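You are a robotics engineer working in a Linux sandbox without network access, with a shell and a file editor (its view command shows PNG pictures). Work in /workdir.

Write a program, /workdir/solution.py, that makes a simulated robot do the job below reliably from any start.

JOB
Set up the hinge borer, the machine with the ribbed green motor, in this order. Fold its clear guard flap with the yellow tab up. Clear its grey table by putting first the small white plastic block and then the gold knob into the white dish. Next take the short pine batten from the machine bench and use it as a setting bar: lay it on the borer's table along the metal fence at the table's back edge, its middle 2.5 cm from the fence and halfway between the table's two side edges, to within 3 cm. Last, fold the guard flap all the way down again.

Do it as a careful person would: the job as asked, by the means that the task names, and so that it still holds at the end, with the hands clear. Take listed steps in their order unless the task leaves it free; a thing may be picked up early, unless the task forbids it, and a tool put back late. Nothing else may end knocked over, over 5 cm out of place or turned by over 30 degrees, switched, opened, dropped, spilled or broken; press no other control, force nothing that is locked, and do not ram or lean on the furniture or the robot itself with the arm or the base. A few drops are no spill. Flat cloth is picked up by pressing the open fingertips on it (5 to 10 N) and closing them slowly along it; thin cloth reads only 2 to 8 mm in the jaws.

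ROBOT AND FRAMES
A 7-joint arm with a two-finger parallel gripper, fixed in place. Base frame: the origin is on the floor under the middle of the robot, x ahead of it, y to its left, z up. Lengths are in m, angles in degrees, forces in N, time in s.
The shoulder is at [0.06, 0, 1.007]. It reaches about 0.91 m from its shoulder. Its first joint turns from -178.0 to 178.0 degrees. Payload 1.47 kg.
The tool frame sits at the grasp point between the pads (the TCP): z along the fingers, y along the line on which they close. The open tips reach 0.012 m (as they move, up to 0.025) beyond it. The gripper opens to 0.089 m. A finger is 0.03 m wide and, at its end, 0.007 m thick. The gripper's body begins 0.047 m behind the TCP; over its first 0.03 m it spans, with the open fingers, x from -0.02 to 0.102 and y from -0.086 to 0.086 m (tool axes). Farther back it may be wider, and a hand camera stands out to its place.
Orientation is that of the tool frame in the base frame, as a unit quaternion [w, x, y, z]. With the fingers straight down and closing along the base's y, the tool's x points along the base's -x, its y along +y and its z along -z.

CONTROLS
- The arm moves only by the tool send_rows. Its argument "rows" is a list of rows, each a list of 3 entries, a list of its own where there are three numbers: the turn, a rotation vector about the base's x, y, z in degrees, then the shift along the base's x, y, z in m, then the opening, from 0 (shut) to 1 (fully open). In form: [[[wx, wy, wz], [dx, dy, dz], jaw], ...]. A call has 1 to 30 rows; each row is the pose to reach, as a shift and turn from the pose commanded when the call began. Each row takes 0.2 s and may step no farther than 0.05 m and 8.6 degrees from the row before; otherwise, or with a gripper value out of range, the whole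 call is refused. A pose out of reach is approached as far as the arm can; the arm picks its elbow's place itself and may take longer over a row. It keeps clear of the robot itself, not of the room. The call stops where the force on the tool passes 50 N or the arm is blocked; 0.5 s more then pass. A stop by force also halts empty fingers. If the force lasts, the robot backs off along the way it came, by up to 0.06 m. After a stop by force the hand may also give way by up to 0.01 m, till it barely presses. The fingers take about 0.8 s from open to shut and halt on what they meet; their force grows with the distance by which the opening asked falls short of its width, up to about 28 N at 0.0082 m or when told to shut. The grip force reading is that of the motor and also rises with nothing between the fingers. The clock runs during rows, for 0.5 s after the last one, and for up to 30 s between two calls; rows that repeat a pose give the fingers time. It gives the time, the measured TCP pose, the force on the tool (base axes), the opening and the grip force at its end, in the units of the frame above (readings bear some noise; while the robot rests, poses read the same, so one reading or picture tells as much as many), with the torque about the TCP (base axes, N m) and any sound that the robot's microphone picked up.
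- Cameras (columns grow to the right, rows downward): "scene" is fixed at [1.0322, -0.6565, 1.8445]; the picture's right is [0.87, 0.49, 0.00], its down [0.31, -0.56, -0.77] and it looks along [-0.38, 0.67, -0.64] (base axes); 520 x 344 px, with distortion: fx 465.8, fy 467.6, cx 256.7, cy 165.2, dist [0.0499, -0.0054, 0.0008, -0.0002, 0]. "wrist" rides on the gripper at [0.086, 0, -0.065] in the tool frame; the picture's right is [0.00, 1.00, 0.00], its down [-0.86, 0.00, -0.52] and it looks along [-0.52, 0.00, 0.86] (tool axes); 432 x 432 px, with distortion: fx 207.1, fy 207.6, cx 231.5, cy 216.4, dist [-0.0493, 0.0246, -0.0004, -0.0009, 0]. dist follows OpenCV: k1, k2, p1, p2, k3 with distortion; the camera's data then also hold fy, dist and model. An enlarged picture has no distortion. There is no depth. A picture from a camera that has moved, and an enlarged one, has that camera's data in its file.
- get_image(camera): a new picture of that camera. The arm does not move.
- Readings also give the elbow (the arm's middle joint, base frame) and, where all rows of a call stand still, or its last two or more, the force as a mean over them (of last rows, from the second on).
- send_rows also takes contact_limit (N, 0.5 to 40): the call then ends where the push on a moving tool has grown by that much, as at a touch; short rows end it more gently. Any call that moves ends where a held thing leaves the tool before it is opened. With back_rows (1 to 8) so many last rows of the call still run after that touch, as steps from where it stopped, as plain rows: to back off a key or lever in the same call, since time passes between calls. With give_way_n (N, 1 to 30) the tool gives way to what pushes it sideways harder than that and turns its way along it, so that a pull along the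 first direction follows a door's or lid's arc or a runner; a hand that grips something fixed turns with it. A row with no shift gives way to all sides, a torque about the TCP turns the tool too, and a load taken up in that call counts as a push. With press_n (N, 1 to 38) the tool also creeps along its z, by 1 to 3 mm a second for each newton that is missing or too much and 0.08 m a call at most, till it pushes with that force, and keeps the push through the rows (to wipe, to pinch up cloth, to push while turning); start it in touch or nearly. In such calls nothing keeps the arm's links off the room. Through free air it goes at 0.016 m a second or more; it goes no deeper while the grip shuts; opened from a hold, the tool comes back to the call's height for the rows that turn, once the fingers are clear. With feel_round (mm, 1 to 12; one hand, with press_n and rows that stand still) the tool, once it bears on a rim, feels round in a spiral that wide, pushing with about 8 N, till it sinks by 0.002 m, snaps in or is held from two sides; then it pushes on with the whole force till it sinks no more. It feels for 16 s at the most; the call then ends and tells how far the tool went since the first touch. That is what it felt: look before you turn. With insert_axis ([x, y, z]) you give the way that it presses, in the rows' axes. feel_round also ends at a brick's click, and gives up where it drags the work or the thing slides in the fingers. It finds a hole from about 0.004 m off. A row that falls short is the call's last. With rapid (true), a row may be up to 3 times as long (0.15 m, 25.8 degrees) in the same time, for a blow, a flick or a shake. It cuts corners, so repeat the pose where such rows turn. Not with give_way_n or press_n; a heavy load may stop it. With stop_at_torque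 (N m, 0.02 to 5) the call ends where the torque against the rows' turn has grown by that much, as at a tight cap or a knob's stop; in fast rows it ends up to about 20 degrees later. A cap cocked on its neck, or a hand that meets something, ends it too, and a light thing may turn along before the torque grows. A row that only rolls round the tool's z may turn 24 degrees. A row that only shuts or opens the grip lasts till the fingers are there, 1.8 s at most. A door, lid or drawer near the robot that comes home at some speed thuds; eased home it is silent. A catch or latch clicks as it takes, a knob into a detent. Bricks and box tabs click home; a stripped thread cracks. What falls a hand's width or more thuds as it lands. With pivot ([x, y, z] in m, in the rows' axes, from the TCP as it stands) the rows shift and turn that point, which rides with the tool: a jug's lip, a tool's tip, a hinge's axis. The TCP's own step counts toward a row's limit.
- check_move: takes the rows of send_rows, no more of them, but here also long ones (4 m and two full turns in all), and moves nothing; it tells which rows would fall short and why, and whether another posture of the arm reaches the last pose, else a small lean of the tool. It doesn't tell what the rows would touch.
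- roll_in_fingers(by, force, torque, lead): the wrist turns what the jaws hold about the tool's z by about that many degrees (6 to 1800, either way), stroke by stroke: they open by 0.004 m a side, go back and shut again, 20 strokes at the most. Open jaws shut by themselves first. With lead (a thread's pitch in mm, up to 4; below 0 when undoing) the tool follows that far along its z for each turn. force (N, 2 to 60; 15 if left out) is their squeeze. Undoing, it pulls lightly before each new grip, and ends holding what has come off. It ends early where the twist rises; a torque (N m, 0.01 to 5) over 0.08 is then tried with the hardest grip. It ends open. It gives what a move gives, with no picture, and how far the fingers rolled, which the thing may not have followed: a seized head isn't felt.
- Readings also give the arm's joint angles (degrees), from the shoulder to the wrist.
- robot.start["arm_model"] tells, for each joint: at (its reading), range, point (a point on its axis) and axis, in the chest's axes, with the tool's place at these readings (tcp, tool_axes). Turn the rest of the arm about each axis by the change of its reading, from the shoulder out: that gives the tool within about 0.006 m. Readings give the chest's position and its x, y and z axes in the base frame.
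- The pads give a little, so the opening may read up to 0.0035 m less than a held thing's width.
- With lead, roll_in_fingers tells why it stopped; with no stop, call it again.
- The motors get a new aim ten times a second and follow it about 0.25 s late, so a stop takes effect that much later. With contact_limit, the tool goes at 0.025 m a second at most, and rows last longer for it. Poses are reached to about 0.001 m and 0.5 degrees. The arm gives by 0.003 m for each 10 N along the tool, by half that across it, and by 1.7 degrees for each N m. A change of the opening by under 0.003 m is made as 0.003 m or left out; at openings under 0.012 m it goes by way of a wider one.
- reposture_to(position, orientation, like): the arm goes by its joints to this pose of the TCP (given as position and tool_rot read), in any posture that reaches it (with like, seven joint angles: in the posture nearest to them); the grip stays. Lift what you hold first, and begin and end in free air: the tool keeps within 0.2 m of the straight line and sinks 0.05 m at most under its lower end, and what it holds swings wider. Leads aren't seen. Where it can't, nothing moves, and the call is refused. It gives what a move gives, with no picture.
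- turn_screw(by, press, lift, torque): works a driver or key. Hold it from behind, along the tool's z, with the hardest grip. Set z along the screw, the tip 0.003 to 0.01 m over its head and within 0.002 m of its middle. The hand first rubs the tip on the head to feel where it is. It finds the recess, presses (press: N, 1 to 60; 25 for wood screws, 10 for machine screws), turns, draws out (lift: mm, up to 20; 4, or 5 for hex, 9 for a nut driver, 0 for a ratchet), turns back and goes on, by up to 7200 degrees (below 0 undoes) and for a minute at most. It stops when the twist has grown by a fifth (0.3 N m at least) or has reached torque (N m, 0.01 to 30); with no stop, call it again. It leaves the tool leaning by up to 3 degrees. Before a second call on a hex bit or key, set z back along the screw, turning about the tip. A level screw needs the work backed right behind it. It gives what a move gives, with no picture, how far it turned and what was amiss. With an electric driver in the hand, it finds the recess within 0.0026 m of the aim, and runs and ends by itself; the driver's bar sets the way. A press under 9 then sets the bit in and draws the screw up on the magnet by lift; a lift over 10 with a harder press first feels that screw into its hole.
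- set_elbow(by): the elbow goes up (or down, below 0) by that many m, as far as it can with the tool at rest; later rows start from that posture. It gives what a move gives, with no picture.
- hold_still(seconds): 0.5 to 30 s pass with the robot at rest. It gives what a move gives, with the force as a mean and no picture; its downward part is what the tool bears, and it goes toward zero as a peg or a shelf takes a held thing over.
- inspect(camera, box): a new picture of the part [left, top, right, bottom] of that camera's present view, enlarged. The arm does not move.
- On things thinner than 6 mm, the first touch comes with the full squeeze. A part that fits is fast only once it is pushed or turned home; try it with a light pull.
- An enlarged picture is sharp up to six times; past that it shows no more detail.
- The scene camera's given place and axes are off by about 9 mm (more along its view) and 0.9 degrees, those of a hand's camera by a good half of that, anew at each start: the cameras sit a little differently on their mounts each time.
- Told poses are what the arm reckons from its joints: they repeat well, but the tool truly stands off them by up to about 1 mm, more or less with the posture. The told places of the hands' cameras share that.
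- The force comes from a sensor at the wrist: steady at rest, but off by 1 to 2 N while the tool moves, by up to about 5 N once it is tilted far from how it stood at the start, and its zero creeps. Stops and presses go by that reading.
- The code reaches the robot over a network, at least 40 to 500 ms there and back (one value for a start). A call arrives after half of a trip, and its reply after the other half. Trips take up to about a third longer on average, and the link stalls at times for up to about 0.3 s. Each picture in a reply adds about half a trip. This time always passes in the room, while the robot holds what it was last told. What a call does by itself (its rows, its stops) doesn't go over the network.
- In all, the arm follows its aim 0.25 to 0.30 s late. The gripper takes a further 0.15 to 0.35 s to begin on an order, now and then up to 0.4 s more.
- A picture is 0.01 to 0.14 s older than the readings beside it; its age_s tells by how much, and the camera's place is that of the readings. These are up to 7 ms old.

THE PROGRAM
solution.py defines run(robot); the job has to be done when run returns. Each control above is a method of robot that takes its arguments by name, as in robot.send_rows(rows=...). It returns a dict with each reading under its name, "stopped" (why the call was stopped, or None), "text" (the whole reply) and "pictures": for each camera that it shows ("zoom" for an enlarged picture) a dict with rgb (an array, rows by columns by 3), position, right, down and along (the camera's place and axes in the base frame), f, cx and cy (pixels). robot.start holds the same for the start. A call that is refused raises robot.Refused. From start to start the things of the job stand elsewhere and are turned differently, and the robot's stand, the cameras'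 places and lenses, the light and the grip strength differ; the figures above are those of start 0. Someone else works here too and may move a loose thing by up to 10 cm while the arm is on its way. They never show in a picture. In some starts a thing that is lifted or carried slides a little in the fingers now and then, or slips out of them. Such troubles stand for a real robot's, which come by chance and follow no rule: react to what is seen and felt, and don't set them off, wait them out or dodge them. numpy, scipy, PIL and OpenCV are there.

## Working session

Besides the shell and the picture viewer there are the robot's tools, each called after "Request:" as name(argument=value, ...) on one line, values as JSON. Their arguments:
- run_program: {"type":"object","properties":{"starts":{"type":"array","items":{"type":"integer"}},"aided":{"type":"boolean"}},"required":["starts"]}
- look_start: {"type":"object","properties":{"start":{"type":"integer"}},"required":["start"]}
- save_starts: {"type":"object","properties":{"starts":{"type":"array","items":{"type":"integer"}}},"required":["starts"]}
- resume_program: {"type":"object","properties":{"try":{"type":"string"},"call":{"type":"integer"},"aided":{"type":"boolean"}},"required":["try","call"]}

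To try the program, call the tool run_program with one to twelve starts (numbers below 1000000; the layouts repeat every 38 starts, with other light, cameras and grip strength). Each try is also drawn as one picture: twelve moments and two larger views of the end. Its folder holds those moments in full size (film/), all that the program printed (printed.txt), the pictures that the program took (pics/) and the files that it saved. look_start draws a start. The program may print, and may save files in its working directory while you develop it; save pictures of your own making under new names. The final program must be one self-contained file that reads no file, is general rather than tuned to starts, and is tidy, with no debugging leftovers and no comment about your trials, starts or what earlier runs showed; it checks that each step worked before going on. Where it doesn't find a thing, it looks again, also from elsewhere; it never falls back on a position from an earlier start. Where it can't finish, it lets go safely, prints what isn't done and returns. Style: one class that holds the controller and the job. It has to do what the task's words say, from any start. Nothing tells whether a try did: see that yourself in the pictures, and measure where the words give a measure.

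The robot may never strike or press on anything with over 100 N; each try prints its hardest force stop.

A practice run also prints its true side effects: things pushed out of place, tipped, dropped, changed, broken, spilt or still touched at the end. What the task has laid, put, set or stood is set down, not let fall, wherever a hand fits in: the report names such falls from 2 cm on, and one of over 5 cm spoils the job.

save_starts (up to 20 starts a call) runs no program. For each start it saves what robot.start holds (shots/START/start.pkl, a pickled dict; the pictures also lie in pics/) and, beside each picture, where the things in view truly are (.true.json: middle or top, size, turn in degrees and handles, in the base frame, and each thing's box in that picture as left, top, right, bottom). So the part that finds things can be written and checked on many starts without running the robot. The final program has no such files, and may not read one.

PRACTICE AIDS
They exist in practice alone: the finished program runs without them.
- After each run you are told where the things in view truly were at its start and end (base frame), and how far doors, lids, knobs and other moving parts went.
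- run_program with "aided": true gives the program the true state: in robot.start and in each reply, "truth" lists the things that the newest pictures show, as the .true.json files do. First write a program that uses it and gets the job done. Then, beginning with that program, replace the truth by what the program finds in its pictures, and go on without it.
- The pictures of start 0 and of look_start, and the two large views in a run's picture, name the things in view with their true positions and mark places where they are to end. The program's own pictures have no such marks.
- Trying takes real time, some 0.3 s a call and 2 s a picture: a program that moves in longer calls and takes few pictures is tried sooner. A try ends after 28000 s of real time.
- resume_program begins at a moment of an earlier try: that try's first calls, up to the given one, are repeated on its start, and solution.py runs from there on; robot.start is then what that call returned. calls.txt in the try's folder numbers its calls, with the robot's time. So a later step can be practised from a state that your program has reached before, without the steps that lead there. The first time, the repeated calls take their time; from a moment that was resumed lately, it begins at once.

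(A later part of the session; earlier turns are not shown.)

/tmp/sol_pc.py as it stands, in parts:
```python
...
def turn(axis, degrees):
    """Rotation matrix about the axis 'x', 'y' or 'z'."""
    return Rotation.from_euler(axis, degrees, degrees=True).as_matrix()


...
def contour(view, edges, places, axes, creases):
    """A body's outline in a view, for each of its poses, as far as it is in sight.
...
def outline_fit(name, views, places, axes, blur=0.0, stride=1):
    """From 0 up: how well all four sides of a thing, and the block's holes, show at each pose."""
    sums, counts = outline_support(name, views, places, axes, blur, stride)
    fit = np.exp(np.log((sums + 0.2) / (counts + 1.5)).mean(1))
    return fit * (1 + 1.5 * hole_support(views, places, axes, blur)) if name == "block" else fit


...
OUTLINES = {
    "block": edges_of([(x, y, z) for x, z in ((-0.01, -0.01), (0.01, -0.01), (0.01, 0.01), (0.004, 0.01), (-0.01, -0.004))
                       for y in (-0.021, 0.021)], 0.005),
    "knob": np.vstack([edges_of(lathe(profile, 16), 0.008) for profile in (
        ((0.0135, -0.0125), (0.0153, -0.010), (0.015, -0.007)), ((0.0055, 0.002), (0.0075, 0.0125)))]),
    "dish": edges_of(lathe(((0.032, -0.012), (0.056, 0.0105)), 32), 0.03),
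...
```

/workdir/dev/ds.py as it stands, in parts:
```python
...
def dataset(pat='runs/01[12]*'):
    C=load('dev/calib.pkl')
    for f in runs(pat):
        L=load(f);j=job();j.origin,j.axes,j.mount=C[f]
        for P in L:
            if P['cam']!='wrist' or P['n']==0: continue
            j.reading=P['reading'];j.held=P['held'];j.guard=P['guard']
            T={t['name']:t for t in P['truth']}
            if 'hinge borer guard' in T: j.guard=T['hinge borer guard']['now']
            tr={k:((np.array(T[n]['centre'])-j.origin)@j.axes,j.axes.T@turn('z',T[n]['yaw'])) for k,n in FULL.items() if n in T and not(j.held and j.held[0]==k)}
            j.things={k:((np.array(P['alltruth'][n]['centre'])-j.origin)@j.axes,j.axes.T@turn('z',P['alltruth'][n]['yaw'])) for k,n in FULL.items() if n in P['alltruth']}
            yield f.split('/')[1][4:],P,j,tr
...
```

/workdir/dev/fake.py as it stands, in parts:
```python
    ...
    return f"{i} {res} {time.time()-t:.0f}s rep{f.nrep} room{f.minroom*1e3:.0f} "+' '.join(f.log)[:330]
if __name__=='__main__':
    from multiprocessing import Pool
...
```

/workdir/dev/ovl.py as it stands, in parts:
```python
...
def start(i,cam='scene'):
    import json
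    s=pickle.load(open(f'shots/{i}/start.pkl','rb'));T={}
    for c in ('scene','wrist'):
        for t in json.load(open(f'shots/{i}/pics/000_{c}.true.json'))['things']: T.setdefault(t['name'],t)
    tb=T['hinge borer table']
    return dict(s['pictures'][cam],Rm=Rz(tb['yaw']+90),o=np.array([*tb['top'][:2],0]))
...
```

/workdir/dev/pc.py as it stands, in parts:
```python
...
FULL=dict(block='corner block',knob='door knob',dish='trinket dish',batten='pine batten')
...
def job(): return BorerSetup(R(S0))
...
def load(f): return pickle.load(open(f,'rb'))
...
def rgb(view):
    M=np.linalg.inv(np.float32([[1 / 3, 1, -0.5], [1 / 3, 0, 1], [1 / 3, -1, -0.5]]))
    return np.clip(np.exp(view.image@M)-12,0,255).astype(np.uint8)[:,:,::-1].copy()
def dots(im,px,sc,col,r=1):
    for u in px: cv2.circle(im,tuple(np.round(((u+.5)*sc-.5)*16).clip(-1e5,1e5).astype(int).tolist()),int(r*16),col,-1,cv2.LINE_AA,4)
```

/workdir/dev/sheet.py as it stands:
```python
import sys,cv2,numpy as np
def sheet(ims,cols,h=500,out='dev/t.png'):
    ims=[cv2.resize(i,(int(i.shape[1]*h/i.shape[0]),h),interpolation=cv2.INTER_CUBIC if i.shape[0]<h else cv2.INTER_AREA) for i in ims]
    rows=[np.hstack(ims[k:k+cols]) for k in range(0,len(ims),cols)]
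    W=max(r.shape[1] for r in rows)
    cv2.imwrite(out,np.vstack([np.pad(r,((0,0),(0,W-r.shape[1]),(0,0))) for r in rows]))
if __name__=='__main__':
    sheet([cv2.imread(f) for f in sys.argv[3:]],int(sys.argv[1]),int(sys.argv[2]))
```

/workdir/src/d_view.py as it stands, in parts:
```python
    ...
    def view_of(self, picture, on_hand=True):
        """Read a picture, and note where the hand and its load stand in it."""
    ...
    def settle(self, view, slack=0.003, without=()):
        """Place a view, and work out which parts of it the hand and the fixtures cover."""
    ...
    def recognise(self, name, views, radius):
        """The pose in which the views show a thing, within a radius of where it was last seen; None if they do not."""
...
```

Request:
run_program(starts=[42,47,60,48], aided=true)

```text
start 42: the program ran to its end; ended at 528 s after 238 calls; force stops 0; side effects: none; picture: runs/013_start42/film.png
truly, at the start (base frame, m): hinge borer guard middle [0.514, -0.302, 1.071], turned to -0.0 degrees (shut 0.0, open 100.0); corner block middle [0.491, -0.38, 0.95], turned -100.0 degrees; trinket dish middle [0.123, -0.532, 0.892], turned -78.0 degrees; door knob middle [0.63, -0.275, 0.952], turned 137.0 degrees; pine batten middle [0.31, -0.699, 0.894], turned 135.0 degrees; hinge borer table top [0.507, -0.295, 0.94], turned -135.0 degrees; hinge borer head middle [0.619, -0.407, 1.193], slid to -0.0 (shut 0.0, open 0.075); stay unit middle [0.682, 0.025, 0.927], turned 45.0 degrees
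truly, at the end (base frame, m): hinge borer guard middle [0.492, -0.28, 1.113], turned to 99.8 degrees (shut 0.0, open 100.0); corner block middle [0.114, -0.54, 0.898], turned -135.0 degrees; trinket dish middle [0.123, -0.532, 0.892], turned -78.0 degrees; door knob middle [0.136, -0.513, 0.904], turned 52.0 degrees; pine batten middle [0.561, -0.344, 0.954], turned -135.0 degrees; hinge borer table top [0.507, -0.295, 0.94], turned -135.0 degrees; hinge borer spindle middle [0.562, -0.35, 1.058], turned to 0.0 degrees (shut 0.0, open 360.0); hinge borer head middle [0.619, -0.407, 1.193], slid to -0.0 (shut 0.0, open 0.075); hinge borer switch middle [0.453, -0.531, 1.004], turned to -0.0 degrees (shut 0.0, open 50.0); hinge borer feed lever middle [0.478, -0.496, 1.509], turned to -0.0 degrees (shut 0.0, open 50.0)
truly, parts that move: hinge borer guard turns from 0 (shut) to 100 (open) degrees: -0 at the start, -0 to 100 on the way, 99.8 at the end; hinge borer head slides from 0 (shut) to 75 (open) mm: -0 at the start, -0 to -0 on the way, -0 at the end; pillar drill switch turns from 0 (shut) to 50 (open) degrees: -0 at the start, -0 to -0 on the way, -0 at the end; pillar drill guard turns from 0 (shut) to 95 (open) degrees: 90 at the start, 90 to 90 on the way, 90 at the end; pillar drill spindle turns from 0 (shut) to 360 (open) degrees: 0 at the start, 0 to 0 on the way, 0 at the end; pillar drill quill slides from 0 (shut) to 70 (open) mm: -0 at the start, -0 to -0 on the way, -0 at the end; hinge borer switch turns from 0 (shut) to 50 (open) degrees: -0 at the start, -0 to -0 on the way, -0 at the end; hinge borer feed lever turns from 0 (shut) to 50 (open) degrees: -0 at the start, -0 to -0 on the way, -0 at the end
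20 reposture_to REFUSED it found no way there; nothing moved
Stopped, because the batten does not lie along the fence. Not done: lay the batten along the fence, check the dish, fold the guard down.
q0.86 t528 n238 20:NOROUTE 20:NOVIEW 33:guard100 44:take-block-h38/p44/r180-True 69:take-knob-h0/p66/r0-True 85:take-batten-h-33/p18/r-34-True 96:push_batten 105:ERR-batten122 107:ERR-batten119 111:push_batten 117:ERR-batten124 119:ERR-batten103 123:push_batten 127:ERR-batten105 129:ERR-batten105 133:push_batten 137:ERR-batten105 139:ERR-batten104 143:push_batten 149:ERR-batten93 151:ERR-batten105 155:push_batten 161:ERR-batten95 163:ERR-batten93 167:push_batten 173:ERR-batten124 175:ERR-batten104 179:push_batten 185:ERR-batten93 187:ERR-batten93 191:push_batten 197:ERR-batten124 199:ERR-batten127 203:push_batten 209:ERR-batten123 211:ERR-batten124 215:push_batten

start 47: the program ran to its end; ended at 452 s after 225 calls; force stops 0; side effects: none; picture: runs/013_start47/film.png
truly, at the start (base frame, m): hinge borer guard middle [0.302, 0.514, 1.071], turned to -0.0 degrees (shut 0.0, open 100.0); corner block middle [0.439, 0.446, 0.95], turned 54.0 degrees; trinket dish middle [0.566, 0.013, 0.892], turned -49.0 degrees; door knob middle [0.226, 0.689, 0.952], turned -81.0 degrees; pine batten middle [0.552, 0.327, 0.894], turned -135.0 degrees; hinge borer table top [0.295, 0.507, 0.94], turned -45.0 degrees; stay unit middle [-0.059, 0.648, 0.927], turned 135.0 degrees; hinge borer spindle middle [0.35, 0.562, 1.058], turned to 0.0 degrees (shut 0.0, open 360.0)
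truly, at the end (base frame, m): hinge borer guard middle [0.28, 0.492, 1.113], turned to 100.0 degrees (shut 0.0, open 100.0); corner block middle [0.578, 0.017, 0.898], turned 12.0 degrees; trinket dish middle [0.562, 0.016, 0.892], turned -51.0 degrees; door knob middle [0.548, 0.011, 0.9], turned -163.0 degrees; pine batten middle [0.213, 0.425, 0.954], turned 135.0 degrees; hinge borer table top [0.295, 0.507, 0.94], turned -45.0 degrees; hinge borer spindle middle [0.35, 0.562, 1.058], turned to 0.0 degrees (shut 0.0, open 360.0); hinge borer head middle [0.407, 0.619, 1.193], slid to -0.0 (shut 0.0, open 0.075); hinge borer switch middle [0.531, 0.454, 1.004], turned to -0.0 degrees (shut 0.0, open 50.0); hinge borer feed lever middle [0.496, 0.478, 1.509], turned to -0.0 degrees (shut 0.0, open 50.0)
truly, parts that move: hinge borer guard turns from 0 (shut) to 100 (open) degrees: -0 at the start, -0 to 100 on the way, 100 at the end; hinge borer spindle turns from 0 (shut) to 360 (open) degrees: 0 at the start, 0 to 0 on the way, 0 at the end; hinge borer head slides from 0 (shut) to 75 (open) mm: -0 at the start, -0 to -0 on the way, -0 at the end; hinge borer feed lever turns from 0 (shut) to 50 (open) degrees: -0 at the start, -0 to -0 on the way, -0 at the end; hinge borer switch turns from 0 (shut) to 50 (open) degrees: -0 at the start, -0 to -0 on the way, -0 at the end; pillar drill guard turns from 0 (shut) to 95 (open) degrees: 90 at the start, 90 to 90 on the way, 90 at the end; pillar drill spindle turns from 0 (shut) to 360 (open) degrees: 0 at the start, 0 to 0 on the way, 0 at the end; pillar drill quill slides from 0 (shut) to 70 (open) mm: -0 at the start, -0 to -0 on the way, -0 at the end
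58 reposture_to REFUSED it found no way there; nothing moved
Stopped, because the batten does not lie along the fence. Not done: lay the batten along the fence, check the dish, fold the guard down.
q0.87 t452 n225 33:guard100 43:take-block-h9/p0/r-0-True 51:sweep_out 52:drag 58:NOROUTE 69:sweep_out 70:drag 87:take-knob-h60/p12/r-0-True 99:drag 118:take-batten-h3/p0/r0-True 127:push_batten 132:ERR-batten25 134:ERR-batten21 137:push_batten 142:ERR-batten25 144:ERR-batten27 147:push_batten 152:ERR-batten23 154:ERR-batten15 157:push_batten 162:ERR-batten24 164:ERR-batten24 167:push_batten 172:ERR-batten25 174:ERR-batten27 177:push_batten 182:ERR-batten24 184:ERR-batten25 187:push_batten 190:ERR-batten15 192:ERR-batten15 195:push_batten 200:ERR-batten22 202:ERR-batten21 205:push_batten 208:ERR-batten15 210:ERR-batten15 213:push_batten 216:ERR-batten14 218:ERR-batten14

start 60: the program ran to its end; ended at 288 s after 136 calls; force stops 0; side effects: none; picture: runs/013_start60/film.png
truly, at the start (base frame, m): hinge borer guard middle [0.627, 0.0, 1.071], turned to -0.0 degrees (shut 0.0, open 100.0); corner block middle [0.587, -0.047, 0.95], turned -118.0 degrees; trinket dish middle [0.439, -0.489, 0.892], turned 108.0 degrees; door knob middle [0.681, 0.033, 0.952], turned 32.0 degrees; pine batten middle [0.724, -0.365, 0.894], turned -180.0 degrees; hinge borer table top [0.617, 0.0, 0.94], turned -90.0 degrees; hinge borer spindle middle [0.695, 0.0, 1.058], turned to 0.0 degrees (shut 0.0, open 360.0); hinge borer head middle [0.776, 0.0, 1.193], slid to -0.0 (shut 0.0, open 0.075); hinge borer switch middle [0.747, -0.205, 1.004], turned to -0.0 degrees (shut 0.0, open 50.0); hinge borer feed lever middle [0.739, -0.163, 1.509], turned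 to -0.0 degrees (shut 0.0, open 50.0)
truly, at the end (base frame, m): hinge borer guard middle [0.627, 0.0, 1.071], turned to 0.0 degrees (shut 0.0, open 100.0); corner block middle [0.426, -0.493, 0.898], turned -156.0 degrees; trinket dish middle [0.443, -0.486, 0.892], turned 107.0 degrees; door knob middle [0.452, -0.473, 0.9], turned -42.0 degrees; pine batten middle [0.691, -0.001, 0.954], turned -90.0 degrees; hinge borer table top [0.617, 0.0, 0.94], turned -90.0 degrees; hinge borer spindle middle [0.695, 0.0, 1.058], turned to 0.0 degrees (shut 0.0, open 360.0); stay unit middle [0.462, 0.35, 0.927], turned 90.0 degrees; hinge borer head middle [0.776, 0.0, 1.193], slid to -0.0 (shut 0.0, open 0.075); spare bits drawer middle [0.546, 0.043, 0.75], slid to 0.0 (shut 0.0, open 0.338)
truly, parts that move: hinge borer guard turns from 0 (shut) to 100 (open) degrees: -0 at the start, -0 to 100 on the way, 0 at the end; hinge borer spindle turns from 0 (shut) to 360 (open) degrees: 0 at the start, 0 to 0 on the way, 0 at the end; hinge borer head slides from 0 (shut) to 75 (open) mm: -0 at the start, -0 to -0 on the way, -0 at the end; hinge borer switch turns from 0 (shut) to 50 (open) degrees: -0 at the start, -0 to -0 on the way, -0 at the end; hinge borer feed lever turns from 0 (shut) to 50 (open) degrees: -0 at the start, -0 to -0 on the way, -0 at the end; pillar drill guard turns from 0 (shut) to 95 (open) degrees: 90 at the start, 90 to 90 on the way, 90 at the end; pillar drill spindle turns from 0 (shut) to 360 (open) degrees: 0 at the start, 0 to 0 on the way, 0 at the end; pillar drill quill slides from 0 (shut) to 70 (open) mm: -0 at the start, -0 to -0 on the way, -0 at the end
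q0.77 t288 n136 26:guard99 34:take-block-h62/p35/r180-True 42:sweep_out 71:take-knob-h-15/p12/r180-True 90:take-batten-h0/p40/r0-True 101:push_batten 118:none-dish 131:guard0

start 48: the program ran to its end; ended at 323 s after 142 calls; force stops 0; side effects: none; picture: runs/013_start48/film.png
truly, at the start (base frame, m): hinge borer guard middle [0.627, 0.0, 1.071], turned to -0.0 degrees (shut 0.0, open 100.0); corner block middle [0.513, -0.082, 0.95], turned -31.0 degrees; trinket dish middle [0.44, -0.521, 0.892], turned 17.0 degrees; door knob middle [0.699, 0.014, 0.952], turned -45.0 degrees; pine batten middle [0.652, -0.324, 0.894], turned 180.0 degrees; hinge borer table top [0.618, 0.0, 0.94], turned -90.0 degrees; hinge borer spindle middle [0.695, 0.0, 1.058], turned to 0.0 degrees (shut 0.0, open 360.0); hinge borer head middle [0.776, 0.0, 1.193], slid to -0.0 (shut 0.0, open 0.075); hinge borer feed lever middle [0.739, -0.163, 1.509], turned to -0.0 degrees (shut 0.0, open 50.0)
truly, at the end (base frame, m): hinge borer guard middle [0.627, 0.0, 1.071], turned to 0.0 degrees (shut 0.0, open 100.0); corner block middle [0.445, -0.538, 0.898], turned -74.0 degrees; trinket dish middle [0.44, -0.523, 0.892], turned 19.0 degrees; door knob middle [0.437, -0.505, 0.9], turned -165.0 degrees; pine batten middle [0.69, 0.0, 0.954], turned 90.0 degrees; hinge borer table top [0.618, 0.0, 0.94], turned -90.0 degrees; hinge borer spindle middle [0.695, 0.0, 1.058], turned to 0.0 degrees (shut 0.0, open 360.0); stay unit middle [0.458, 0.35, 0.927], turned 90.0 degrees; hinge borer head middle [0.776, 0.0, 1.193], slid to -0.0 (shut 0.0, open 0.075); spare bits drawer middle [0.546, 0.042, 0.75], slid to 0.0 (shut 0.0, open 0.338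)
truly, parts that move: hinge borer guard turns from 0 (shut) to 100 (open) degrees: -0 at the start, -0 to 100 on the way, 0 at the end; hinge borer spindle turns from 0 (shut) to 360 (open) degrees: 0 at the start, 0 to 0 on the way, 0 at the end; hinge borer head slides from 0 (shut) to 75 (open) mm: -0 at the start, -0 to -0 on the way, -0 at the end; hinge borer feed lever turns from 0 (shut) to 50 (open) degrees: -0 at the start, -0 to -0 on the way, -0 at the end; pillar drill guard turns from 0 (shut) to 95 (open) degrees: 90 at the start, 90 to 90 on the way, 90 at the end; hinge borer switch turns from 0 (shut) to 50 (open) degrees: -0 at the start, -0 to -0 on the way, -0 at the end; pillar drill spindle turns from 0 (shut) to 360 (open) degrees: 0 at the start, 0 to 0 on the way, 0 at the end; pillar drill quill slides from 0 (shut) to 70 (open) mm: -0 at the start, -0 to -0 on the way, -0 at the end
q0.85 t323 n142 14:none-knob 26:guard98 27:none-knob 30:none-knob 44:take-block-h-30/p12/r0-True 52:sweep_out 72:take-knob-h0/p66/r0-True 88:take-batten-h33/p34/r38-False 100:take-batten-h52/p25/r55-True 109:push_batten 112:ERR-batten9 114:ERR-batten6 124:none-dish 137:guard1
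```

```bash
cd /workdir && export OMP_NUM_THREADS=1 OPENBLAS_NUM_THREADS=1 && cat > dev/v.py <<'EOF'
"""v.py NAME RUN:n,n ... : pictures with the true (green) and believed-after (magenta) outline"""
from pc import *
def prep(P):
    j=job();j.origin,j.axes,j.mount=P['o'],P['Rm'],P['mount'];j.reading=P['reading'];j.held=P['held'];j.guard=P['guard'];j.things=dict(P['things'])
    j.last_seen={k:v[0] for k,v in j.things.items()}
    tr={k:((np.array(P['alltruth'][n]['centre'])-j.origin)@j.axes,j.axes.T@turn('z',P['alltruth'][n]['yaw'])) for k,n in FULL.items() if n in P['alltruth']}
    return j,j.settle(j.view_of(P)),tr
if __name__=='__main__':
    name=sys.argv[1];ims=[]
    for a in sys.argv[2:]:
        r,ns=a.split(':');L=load(glob.glob(f'runs/{r}/log.pkl')[0])
        for P in L:
            if str(P['n']) not in ns.split(','): continue
            j,v,tr=prep(P);im=cv2.resize(rgb(v),None,fx=2,fy=2,interpolation=cv2.INTER_CUBIC);s=''
            pose=j.recognise(name,[v],.13) if name in j.last_seen else None
            for p,col in((tr.get(name),(0,255,0)),(pose,(255,0,255))):
                if p: dots(im,contour(v,OUTLINES[name],p[0][None],p[1][None],name in('block','batten'))[3],2,col,1.6);s+=' %.2f'%outline_fit(name,[v],p[0][None],p[1][None])[0]
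            cv2.putText(im,f"{r[4:]}/{P['n']}{s}",(2,26),0,.9,(0,0,255),2);ims.append(im)
    sheet(ims,min(3,len(ims)) if len(ims)!=4 else 2,600)
EOF
python3 dev/v.py batten 013_start42:105,107 013_start47:126,132,134 013_start48:112; grep -n "##" runs/013_start47/moves.txt | sed -n '/TAKE batten/,$p' | head -12 | cut -c1-200
```

```text
137:## TAKE batten h3/p0/r0 (0.034, 0.048)
141:## recognise batten 1 0.12 [  57. -346.  894.] h3 up[0. 0. 1.] err[-0.9  1.2  0. ] 0 tilt0 fit 0.28 shown 0.88
143:## recognise batten 1 0.12 [  57. -346.  894.] h3 up[0. 0. 1.] err[-0.8  1.   0. ] 0 tilt0 fit 0.27 shown 0.84
146:## TOOK True
152:## find ['batten']
153:## recognise batten 1 0.13 [-114.    1.  954.] h-90 up[-0. -0.  1.] err[0.6 2.1 0. ] 0 tilt0 fit 0.27 shown 0.44
156:## VIEW True h12/p34/r-0
157:## recognise batten 1 0.13 [-115.    0.  954.] h-90 up[-0. -0.  1.] err[0.1 1.6 0. ] 0 tilt0 fit 0.36 shown 1.00
158:## push_batten []
161:## recognise batten 1 0.12 [-114.   -0.  954.] h-90 up[-0. -0.  1.] err[0.9 1.4 0. ] 0 tilt0 fit 0.24 shown 0.52
163:##
164:## recognise batten 1 0.12 [-113.  -26.  954.] h91 up[0. 0. 1.] err[  1.6 -24.7   0. ] 1 tilt0 fit 0.31 shown 0.50
```

View /workdir/dev/t.png

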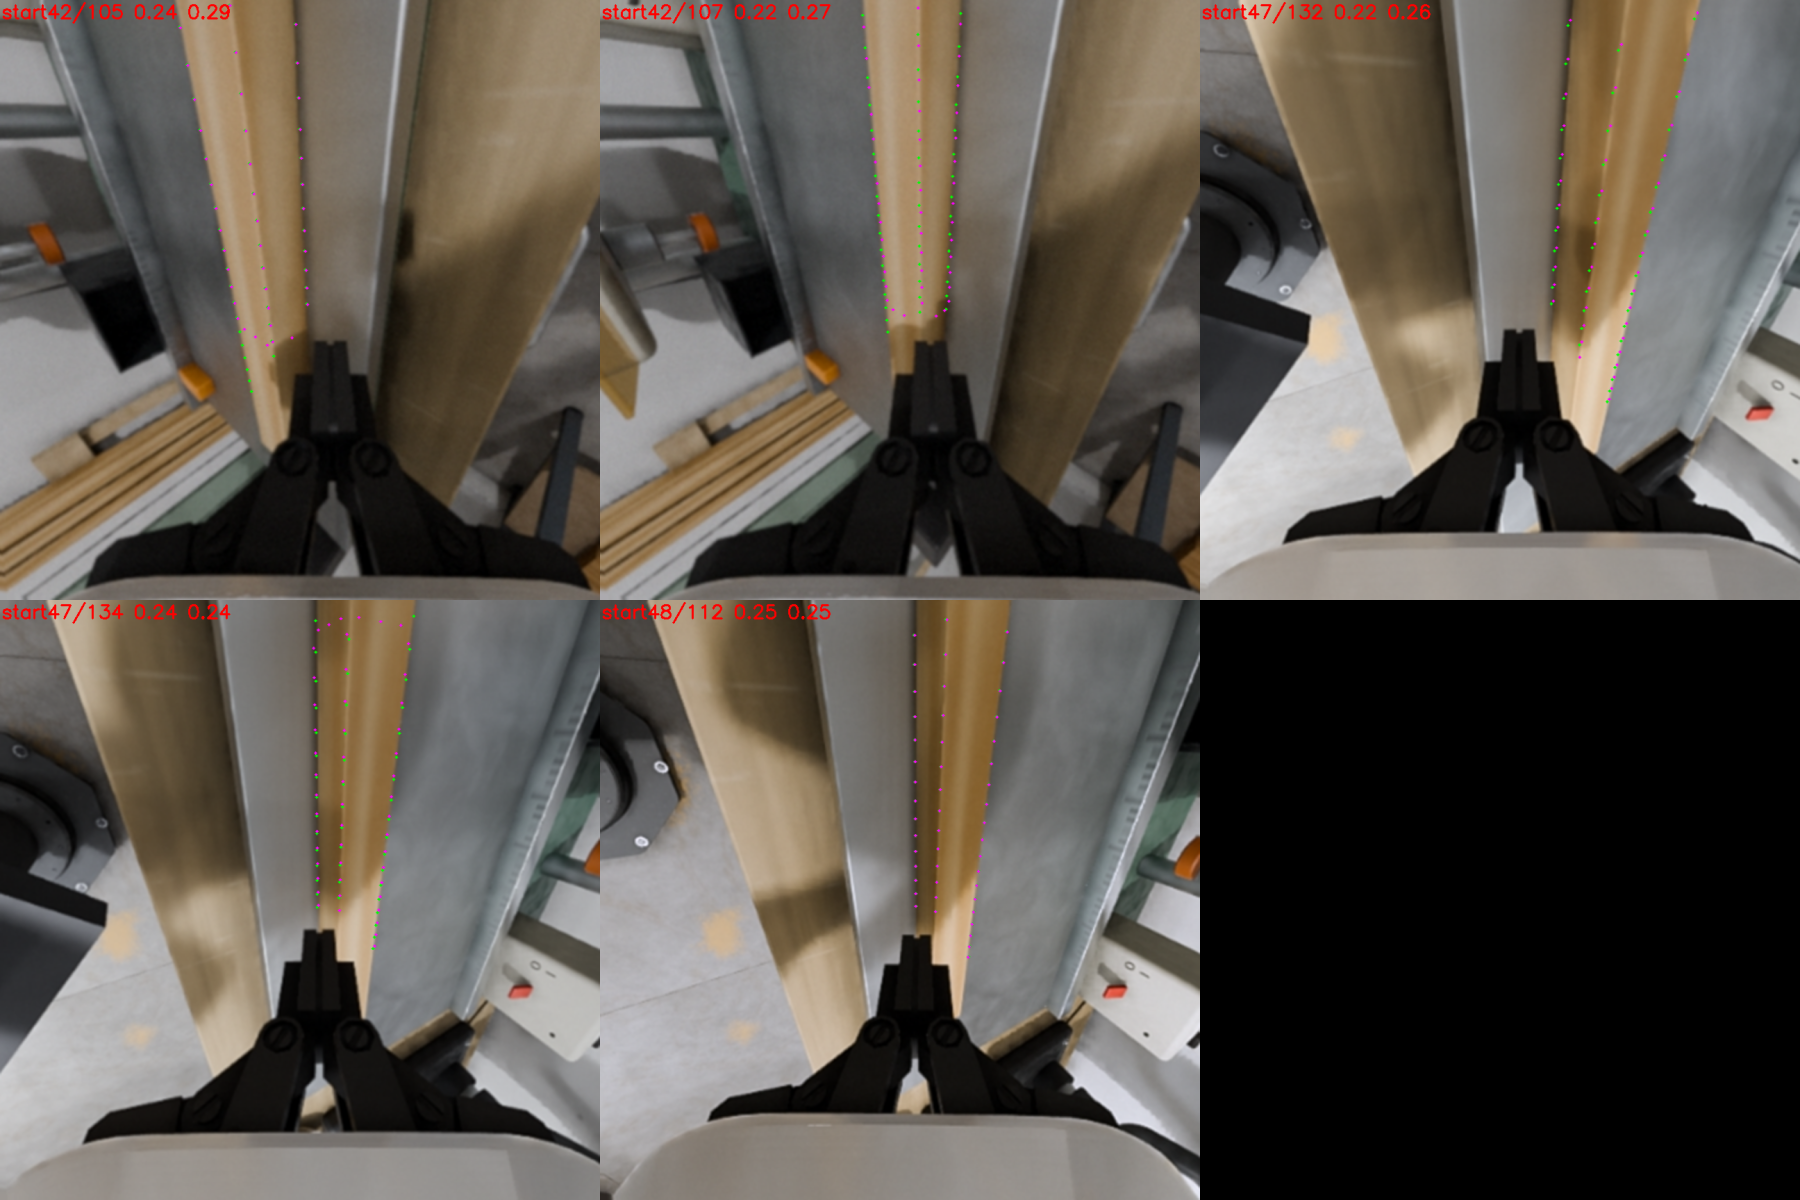

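```bash
cd /workdir && grep -v "^##$" runs/013_start42/moves.txt | sed -n '14,24p' | cut -c1-220; echo; grep -v "^##$" runs/013_start47/moves.txt | sed -n '/sweep_out/,/TAKE knob/p' | cut -c1-220; grep -n "^20\b\|^19\b" runs/013_start42/calls.txt | cut -c1-400;grep -n "^58\b\|^57\b" runs/013_start47/calls.txt | cut -c1-400
```

```text
13 repo t28 [-0.4246 -0.6257  1.3096] z [-0.28 -0.44 -0.86] F [ 0.2 -0.8 -1. ] op 0.089 0.2 q [105, -58, 42, 57, 72, 114, 134] 0.9   
14 repo t30 [-0.7169 -0.542   1.4346] z [-0.83 -0.14 -0.54] F [-0.9 -1.6 -1.8] op 0.089 0.0 q [77, -58, 32, 55, 56, 101, 138] 1.9   
15 repo t32 [-0.8272 -0.3426  1.5665] z [-0.83  0.55 -0.1 ] F [-2.1 -0.1 -1.6] op 0.089 0.1 q [48, -59, 20, 52, 42, 88, 141] 0.3   
16 repo t34 [-0.781  -0.2156  1.6758] z [-0.19  0.92  0.34] F [-2.9  1.4 -1.9] op 0.089 0.1 q [20, -59, 10, 50, 27, 74, 145] 1.1   
17 repo t37 [-0.7422 -0.2269  1.7389] z [0.48 0.58 0.66] F [-2.1  2.3 -2.7] op 0.089 0.1 q [-8, -59, 0, 47, 11, 61, 148] 1.7   
18 repo t38 [-0.5847  0.0537  1.639 ] z [ 0.05  0.99 -0.13] F [-2.6  0.9 -1. ] op 0.089 0.2 q [1, -46, 0, 66, 42, 82, 144] 0.5   
19 repo t40 [-0.6243  0.1826  1.4911] z [-0.75  0.53 -0.4 ] F [-1.5 -0.1 -1.5] op 0.089 0.0 q [12, -32, 0, 85, 70, 102, 140] 1.2   
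## NOROUTE
## VIEW False h144/p67/r-165
21 send t45 [-0.1673  0.1269  1.1599] z [ 0.69 -0.12 -0.71] F [ 0.3  1.4 -0.5] op 0.089 0.2 q [7, -29, -1, 126, -43, 64, 73]    
## VIEW True h-10/p44/r-0

## sweep_out ['knob']
52 send t132 [-0.1513 -0.5461  0.9858] z [ 0.18 -0.18 -0.97] F [-0.1 -0.4 -0.2] op 0.0 23.0 q [24, -3, -22, 121, -1, 46, -2]    
## drag ['knob']
53 repo t138 [-0.2413 -0.6075  1.0808] z [ 0.45 -0.13 -0.88] F [-0.2 -0.6 -0.2] op 0.0 22.4 q [-4, -11, -13, 118, 21, 55, -12] 0.2   
54 repo t139 [-0.3273 -0.6333  1.2028] z [ 0.69 -0.28 -0.67] F [-0.1 -0.8 -0.2] op 0.0 22.7 q [-30, -20, -6, 114, 43, 63, -21] 1.7   
55 repo t140 [-0.397  -0.622   1.3381] z [ 0.78 -0.51 -0.37] F [ 0.2 -0.9 -0.3] op 0.0 22.6 q [-58, -28, 3, 111, 66, 72, -31] 1.0   
56 repo t142 [-0.4252 -0.5874  1.4578] z [ 0.75 -0.65 -0.09] F [ 0.2 -0.9  0. ] op 0.0 22.6 q [-81, -35, 10, 107, 86, 78, -41] 5.3   
57 repo t143 [-0.2277 -0.4588  1.5416] z [ 0.95 -0.3   0.06] F [ 0.2 -0.8 -0.2] op 0.0 22.4 q [-93, -48, 22, 102, 115, 92, -45] 6.0   
## NOROUTE
## find ['knob']
## recognise knob 1 0.13 [ 79. 178. 952.] h0 up[0. 0. 1.] err[-1.7  2.2  0.5] -54 tilt0 fit 0.13 shown 0.00
60 repo t146 [-0.2017 -0.4936  1.5247] z [ 0.94 -0.3  -0.14] F [-0.  -0.8 -0.1] op 0.0 22.4 q [-76, -33, 26, 88, 90, 79, -27] 2.7   
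61 repo t148 [-0.1056 -0.353   1.4043] z [ 0.88  0.14 -0.45] F [-0.1 -0.8  0.1] op 0.0 22.3 q [-42, -31, 24, 96, 71, 83, -4] 3.9   
62 repo t149 [-0.0975 -0.1751  1.2806] z [ 0.52  0.45 -0.73] F [-0.1  0.   0.2] op 0.0 22.4 q [-13, -30, 26, 104, 54, 89, 18] 0.4   
63 repo t151 [-0.1823 -0.0311  1.171 ] z [ 0.04  0.41 -0.91] F [ 0.1  0.1 -0.1] op 0.0 22.1 q [20, -28, 24, 111, 36, 93, 40] 0.5   
64 repo t152 [-0.1326  0.0384  1.1282] z [ 0.    0.26 -0.97] F [-0.1 -0.1  0.1] op 0.0 22.6 q [37, -11, 28, 103, 20, 82, 45] 1.1   
65 repo t153 [-0.1135  0.1659  1.0701] z [ 0.05  0.18 -0.98] F [ 0.1 -0.2 -0.3] op 0.0 22.5 q [56, 6, 30, 96, 3, 70, 50] 1.1   
66 repo t154 [-0.0667  0.172   1.0869] z [ 0.29  0.02 -0.96] F [-0.1 -0.3  0.1] op 0.0 23.0 q [69, 11, 20, 89, -16, 68, 58] 1.7   
67 repo t156 [-0.0265  0.1945  1.1219] z [ 0.55 -0.09 -0.83] F [-0.1 -0.4  0. ] op 0.0 22.5 q [83, 15, 11, 83, -34, 66, 66] 1.9   
68 send t158 [-0.0265  0.195   1.1211] z [ 0.55 -0.09 -0.83] F [ 0.1 -0.4 -0.1] op 0.089 0.1 q [83, 15, 11, 83, -34, 66, 66]    
## VIEW True h-9/p34/r-0
## recognise knob 1 0.13 [ 82. 177. 952.] h0 up[0. 0. 1.] err[1.  1.  0.5] -54 tilt0 fit 0.34 shown 0.92
## sweep_out ['knob']
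70 send t162 [-0.0266  0.195   1.1211] z [ 0.55 -0.09 -0.83] F [-0.1 -0.4 -0.2] op 0.0 22.5 q [83, 15, 11, 83, -34, 66, 66]    
## drag ['knob']
71 repo t167 [0.0244 0.1872 1.069 ] z [ 0.47 -0.04 -0.88] F [-0.1 -0.3 -0.1] op 0.0 22.8 q [88, 22, -3, 79, -21, 60, 8] 2.2   
72 repo t169 [0.0763 0.1767 1.0401] z [ 0.47 -0.   -0.88] F [-0.1 -0.5 -0.1] op 0.0 22.5 q [94, 30, -18, 75, -8, 53, -52] 3.3   
## recognise knob 1 0.12 [ 80. 177. 952.] h0 up[0. 0. 1.] err[-1.   0.7  0.5] -54 tilt0 fit 0.49 shown 0.89
74 send t170 [0.0762 0.1761 1.0019] z [ 0.47 -0.   -0.88] F [-0.1 -0.3  0. ] op 0.0 22.9 q [94, 31, -18, 80, -9, 48, -50]    
76 send t173 [0.075  0.1763 0.9894] z [ 0.47 -0.   -0.88] F [-0.3 -0.6  0.9] op 0.0 22.9 q [94, 31, -18, 82, -10, 46, -49]  {'contact_limit': 3} stopped in row 10: the force on the tool changed by as much  
77 send t176 [0.0362 0.1769 0.9895] z [ 0.47  0.01 -0.88] F [ 1.  -0.1  2.8] op 0.0 22.8 q [98, 24, -18, 92, -13, 43, -44]    
78 send t179 [0.0354 0.1769 1.0354] z [ 0.47  0.   -0.88] F [-0.1 -0.3 -0.1] op 0.0 22.8 q [97, 22, -18, 86, -13, 50, -46]    
## find ['knob']
## recognise knob 1 0.13 [ 40. 178. 952.] h0 up[0. 0. 1.] err[-0.7  1.5  0.5] -54 tilt0 fit 0.59 shown 0.94
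## TAKE knob h60/p12/r-0 (0.026, 0.05)
19:19 40.0 s reposture_to
20:20 45.2 s send_rows
57:57 143.1 s reposture_to
58:58 143.7 s get_image
```

```bash
cd /workdir && grep -v "^##$" runs/013_start42/moves.txt | sed -n '1,14p' | cut -c1-150; for s in 42 47 48 60; do echo $s; awk '/ repo /{n++; next} {if(n>3)printf "%s(%d) ", $1, n; n=0}' runs/013_start$s/moves.txt; echo; done; python3 - <<'EOF'
import pickle
s=pickle.load(open('/workdir/shots/4/start.pkl','rb'));print(s['arm_model']['range'],s['joint angles'])
EOF
```

```text
1 repo t5 [-0.2871  0.1319  1.3097] z [ 0.07  0.34 -0.94] F [-0.7  0.4  0. ] op 0.089 0.0 q [-86, -31, 34, 81, 43, 117, 138] 3.7   
2 repo t7 [-0.3525  0.1278  1.3772] z [-0.09  0.62 -0.78] F [-1.7  1.   0.2] op 0.089 0.1 q [-56, -25, 11, 79, 52, 122, 144] 2.8   
3 repo t8 [-0.37    0.1169  1.4099] z [-0.37  0.72 -0.58] F [-1.7  0.7 -0.5] op 0.089 0.1 q [-27, -18, -12, 78, 61, 126, 150] 1.2   
4 repo t10 [-0.3682  0.1354  1.4172] z [-0.62  0.66 -0.41] F [-2.4  0.4 -0.7] op 0.089 0.0 q [1, -11, -34, 76, 70, 130, 156] 1.2   
5 repo t12 [-0.5686  0.0352  1.5483] z [-0.82  0.49 -0.29] F [-2.1 -0.1 -1.6] op 0.089 0.1 q [25, -30, -32, 70, 81, 127, 148] 1.1   
6 repo t14 [-0.6524 -0.221   1.5845] z [-0.97  0.14 -0.2 ] F [-1.4 -0.4 -2.2] op 0.089 0.1 q [47, -48, -29, 64, 91, 124, 139] 2.6   
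7 repo t15 [-0.6603 -0.3923  1.5105] z [-0.64 -0.54 -0.55] F [-0.8 -1.2 -2.4] op 0.089 0.0 q [78, -50, -1, 64, 90, 125, 137] 2.2   
8 repo t18 [-0.44   -0.5324  1.3831] z [ 0.03 -0.56 -0.83] F [ 0.8 -0.7 -1. ] op 0.089 0.1 q [108, -53, 28, 63, 90, 126, 135] 1.7   
9 repo t19 [-0.1178 -0.4117  1.2256] z [ 0.31 -0.01 -0.95] F [0.  0.6 0. ] op 0.089 0.0 q [139, -55, 56, 62, 89, 126, 133] 1.7   
10 repo t21 [-0.0792 -0.3849  1.1608] z [ 0.1  -0.03 -0.99] F [0.1 0.2 0. ] op 0.089 0.1 q [141, -63, 57, 58, 85, 127, 133] 1.9   
## VIEW True h-16/p6/r179
## measure 2 0.85 (array([1.2, 6.5]), np.float64(0.49)) [ 0.0568  0.1777 -0.4422] [-3.4751  6.7171 -1.2019]
12 repo t26 [-0.1167 -0.4672  1.219 ] z [ 0.19 -0.1  -0.98] F [ 0.1  0.2 -0.1] op 0.089 0.0 q [133, -58, 53, 60, 86, 127, 130] 1.8   
13 repo t28 [-0.4246 -0.6257  1.3096] z [-0.28 -0.44 -0.86] F [ 0.2 -0.8 -1. ] op 0.089 0.2 q [105, -58, 42, 57, 72, 114, 134] 0.9   
42
##(10) ##(8) ##(5) ##(6) ##(5) 233(6) 
47
##(7) ##(7) ##(4) ##(4) ##(5) 68(8) 
48
##(5) 20(4) ##(4) ##(5) 
60
##(4) 20(5) ##(4) 59(4) ##(5) ##(4) 
[[-175.0, 175.0], [-116.0, 118.0], [-175.0, 175.0], [-3.0, 181.0], [-175.0, 175.0], [-95.0, 178.0], [-175.0, 175.0]] [-52.5, -13.9, -0.6, 81.0, 0.0, 113.1, 126.9]
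```

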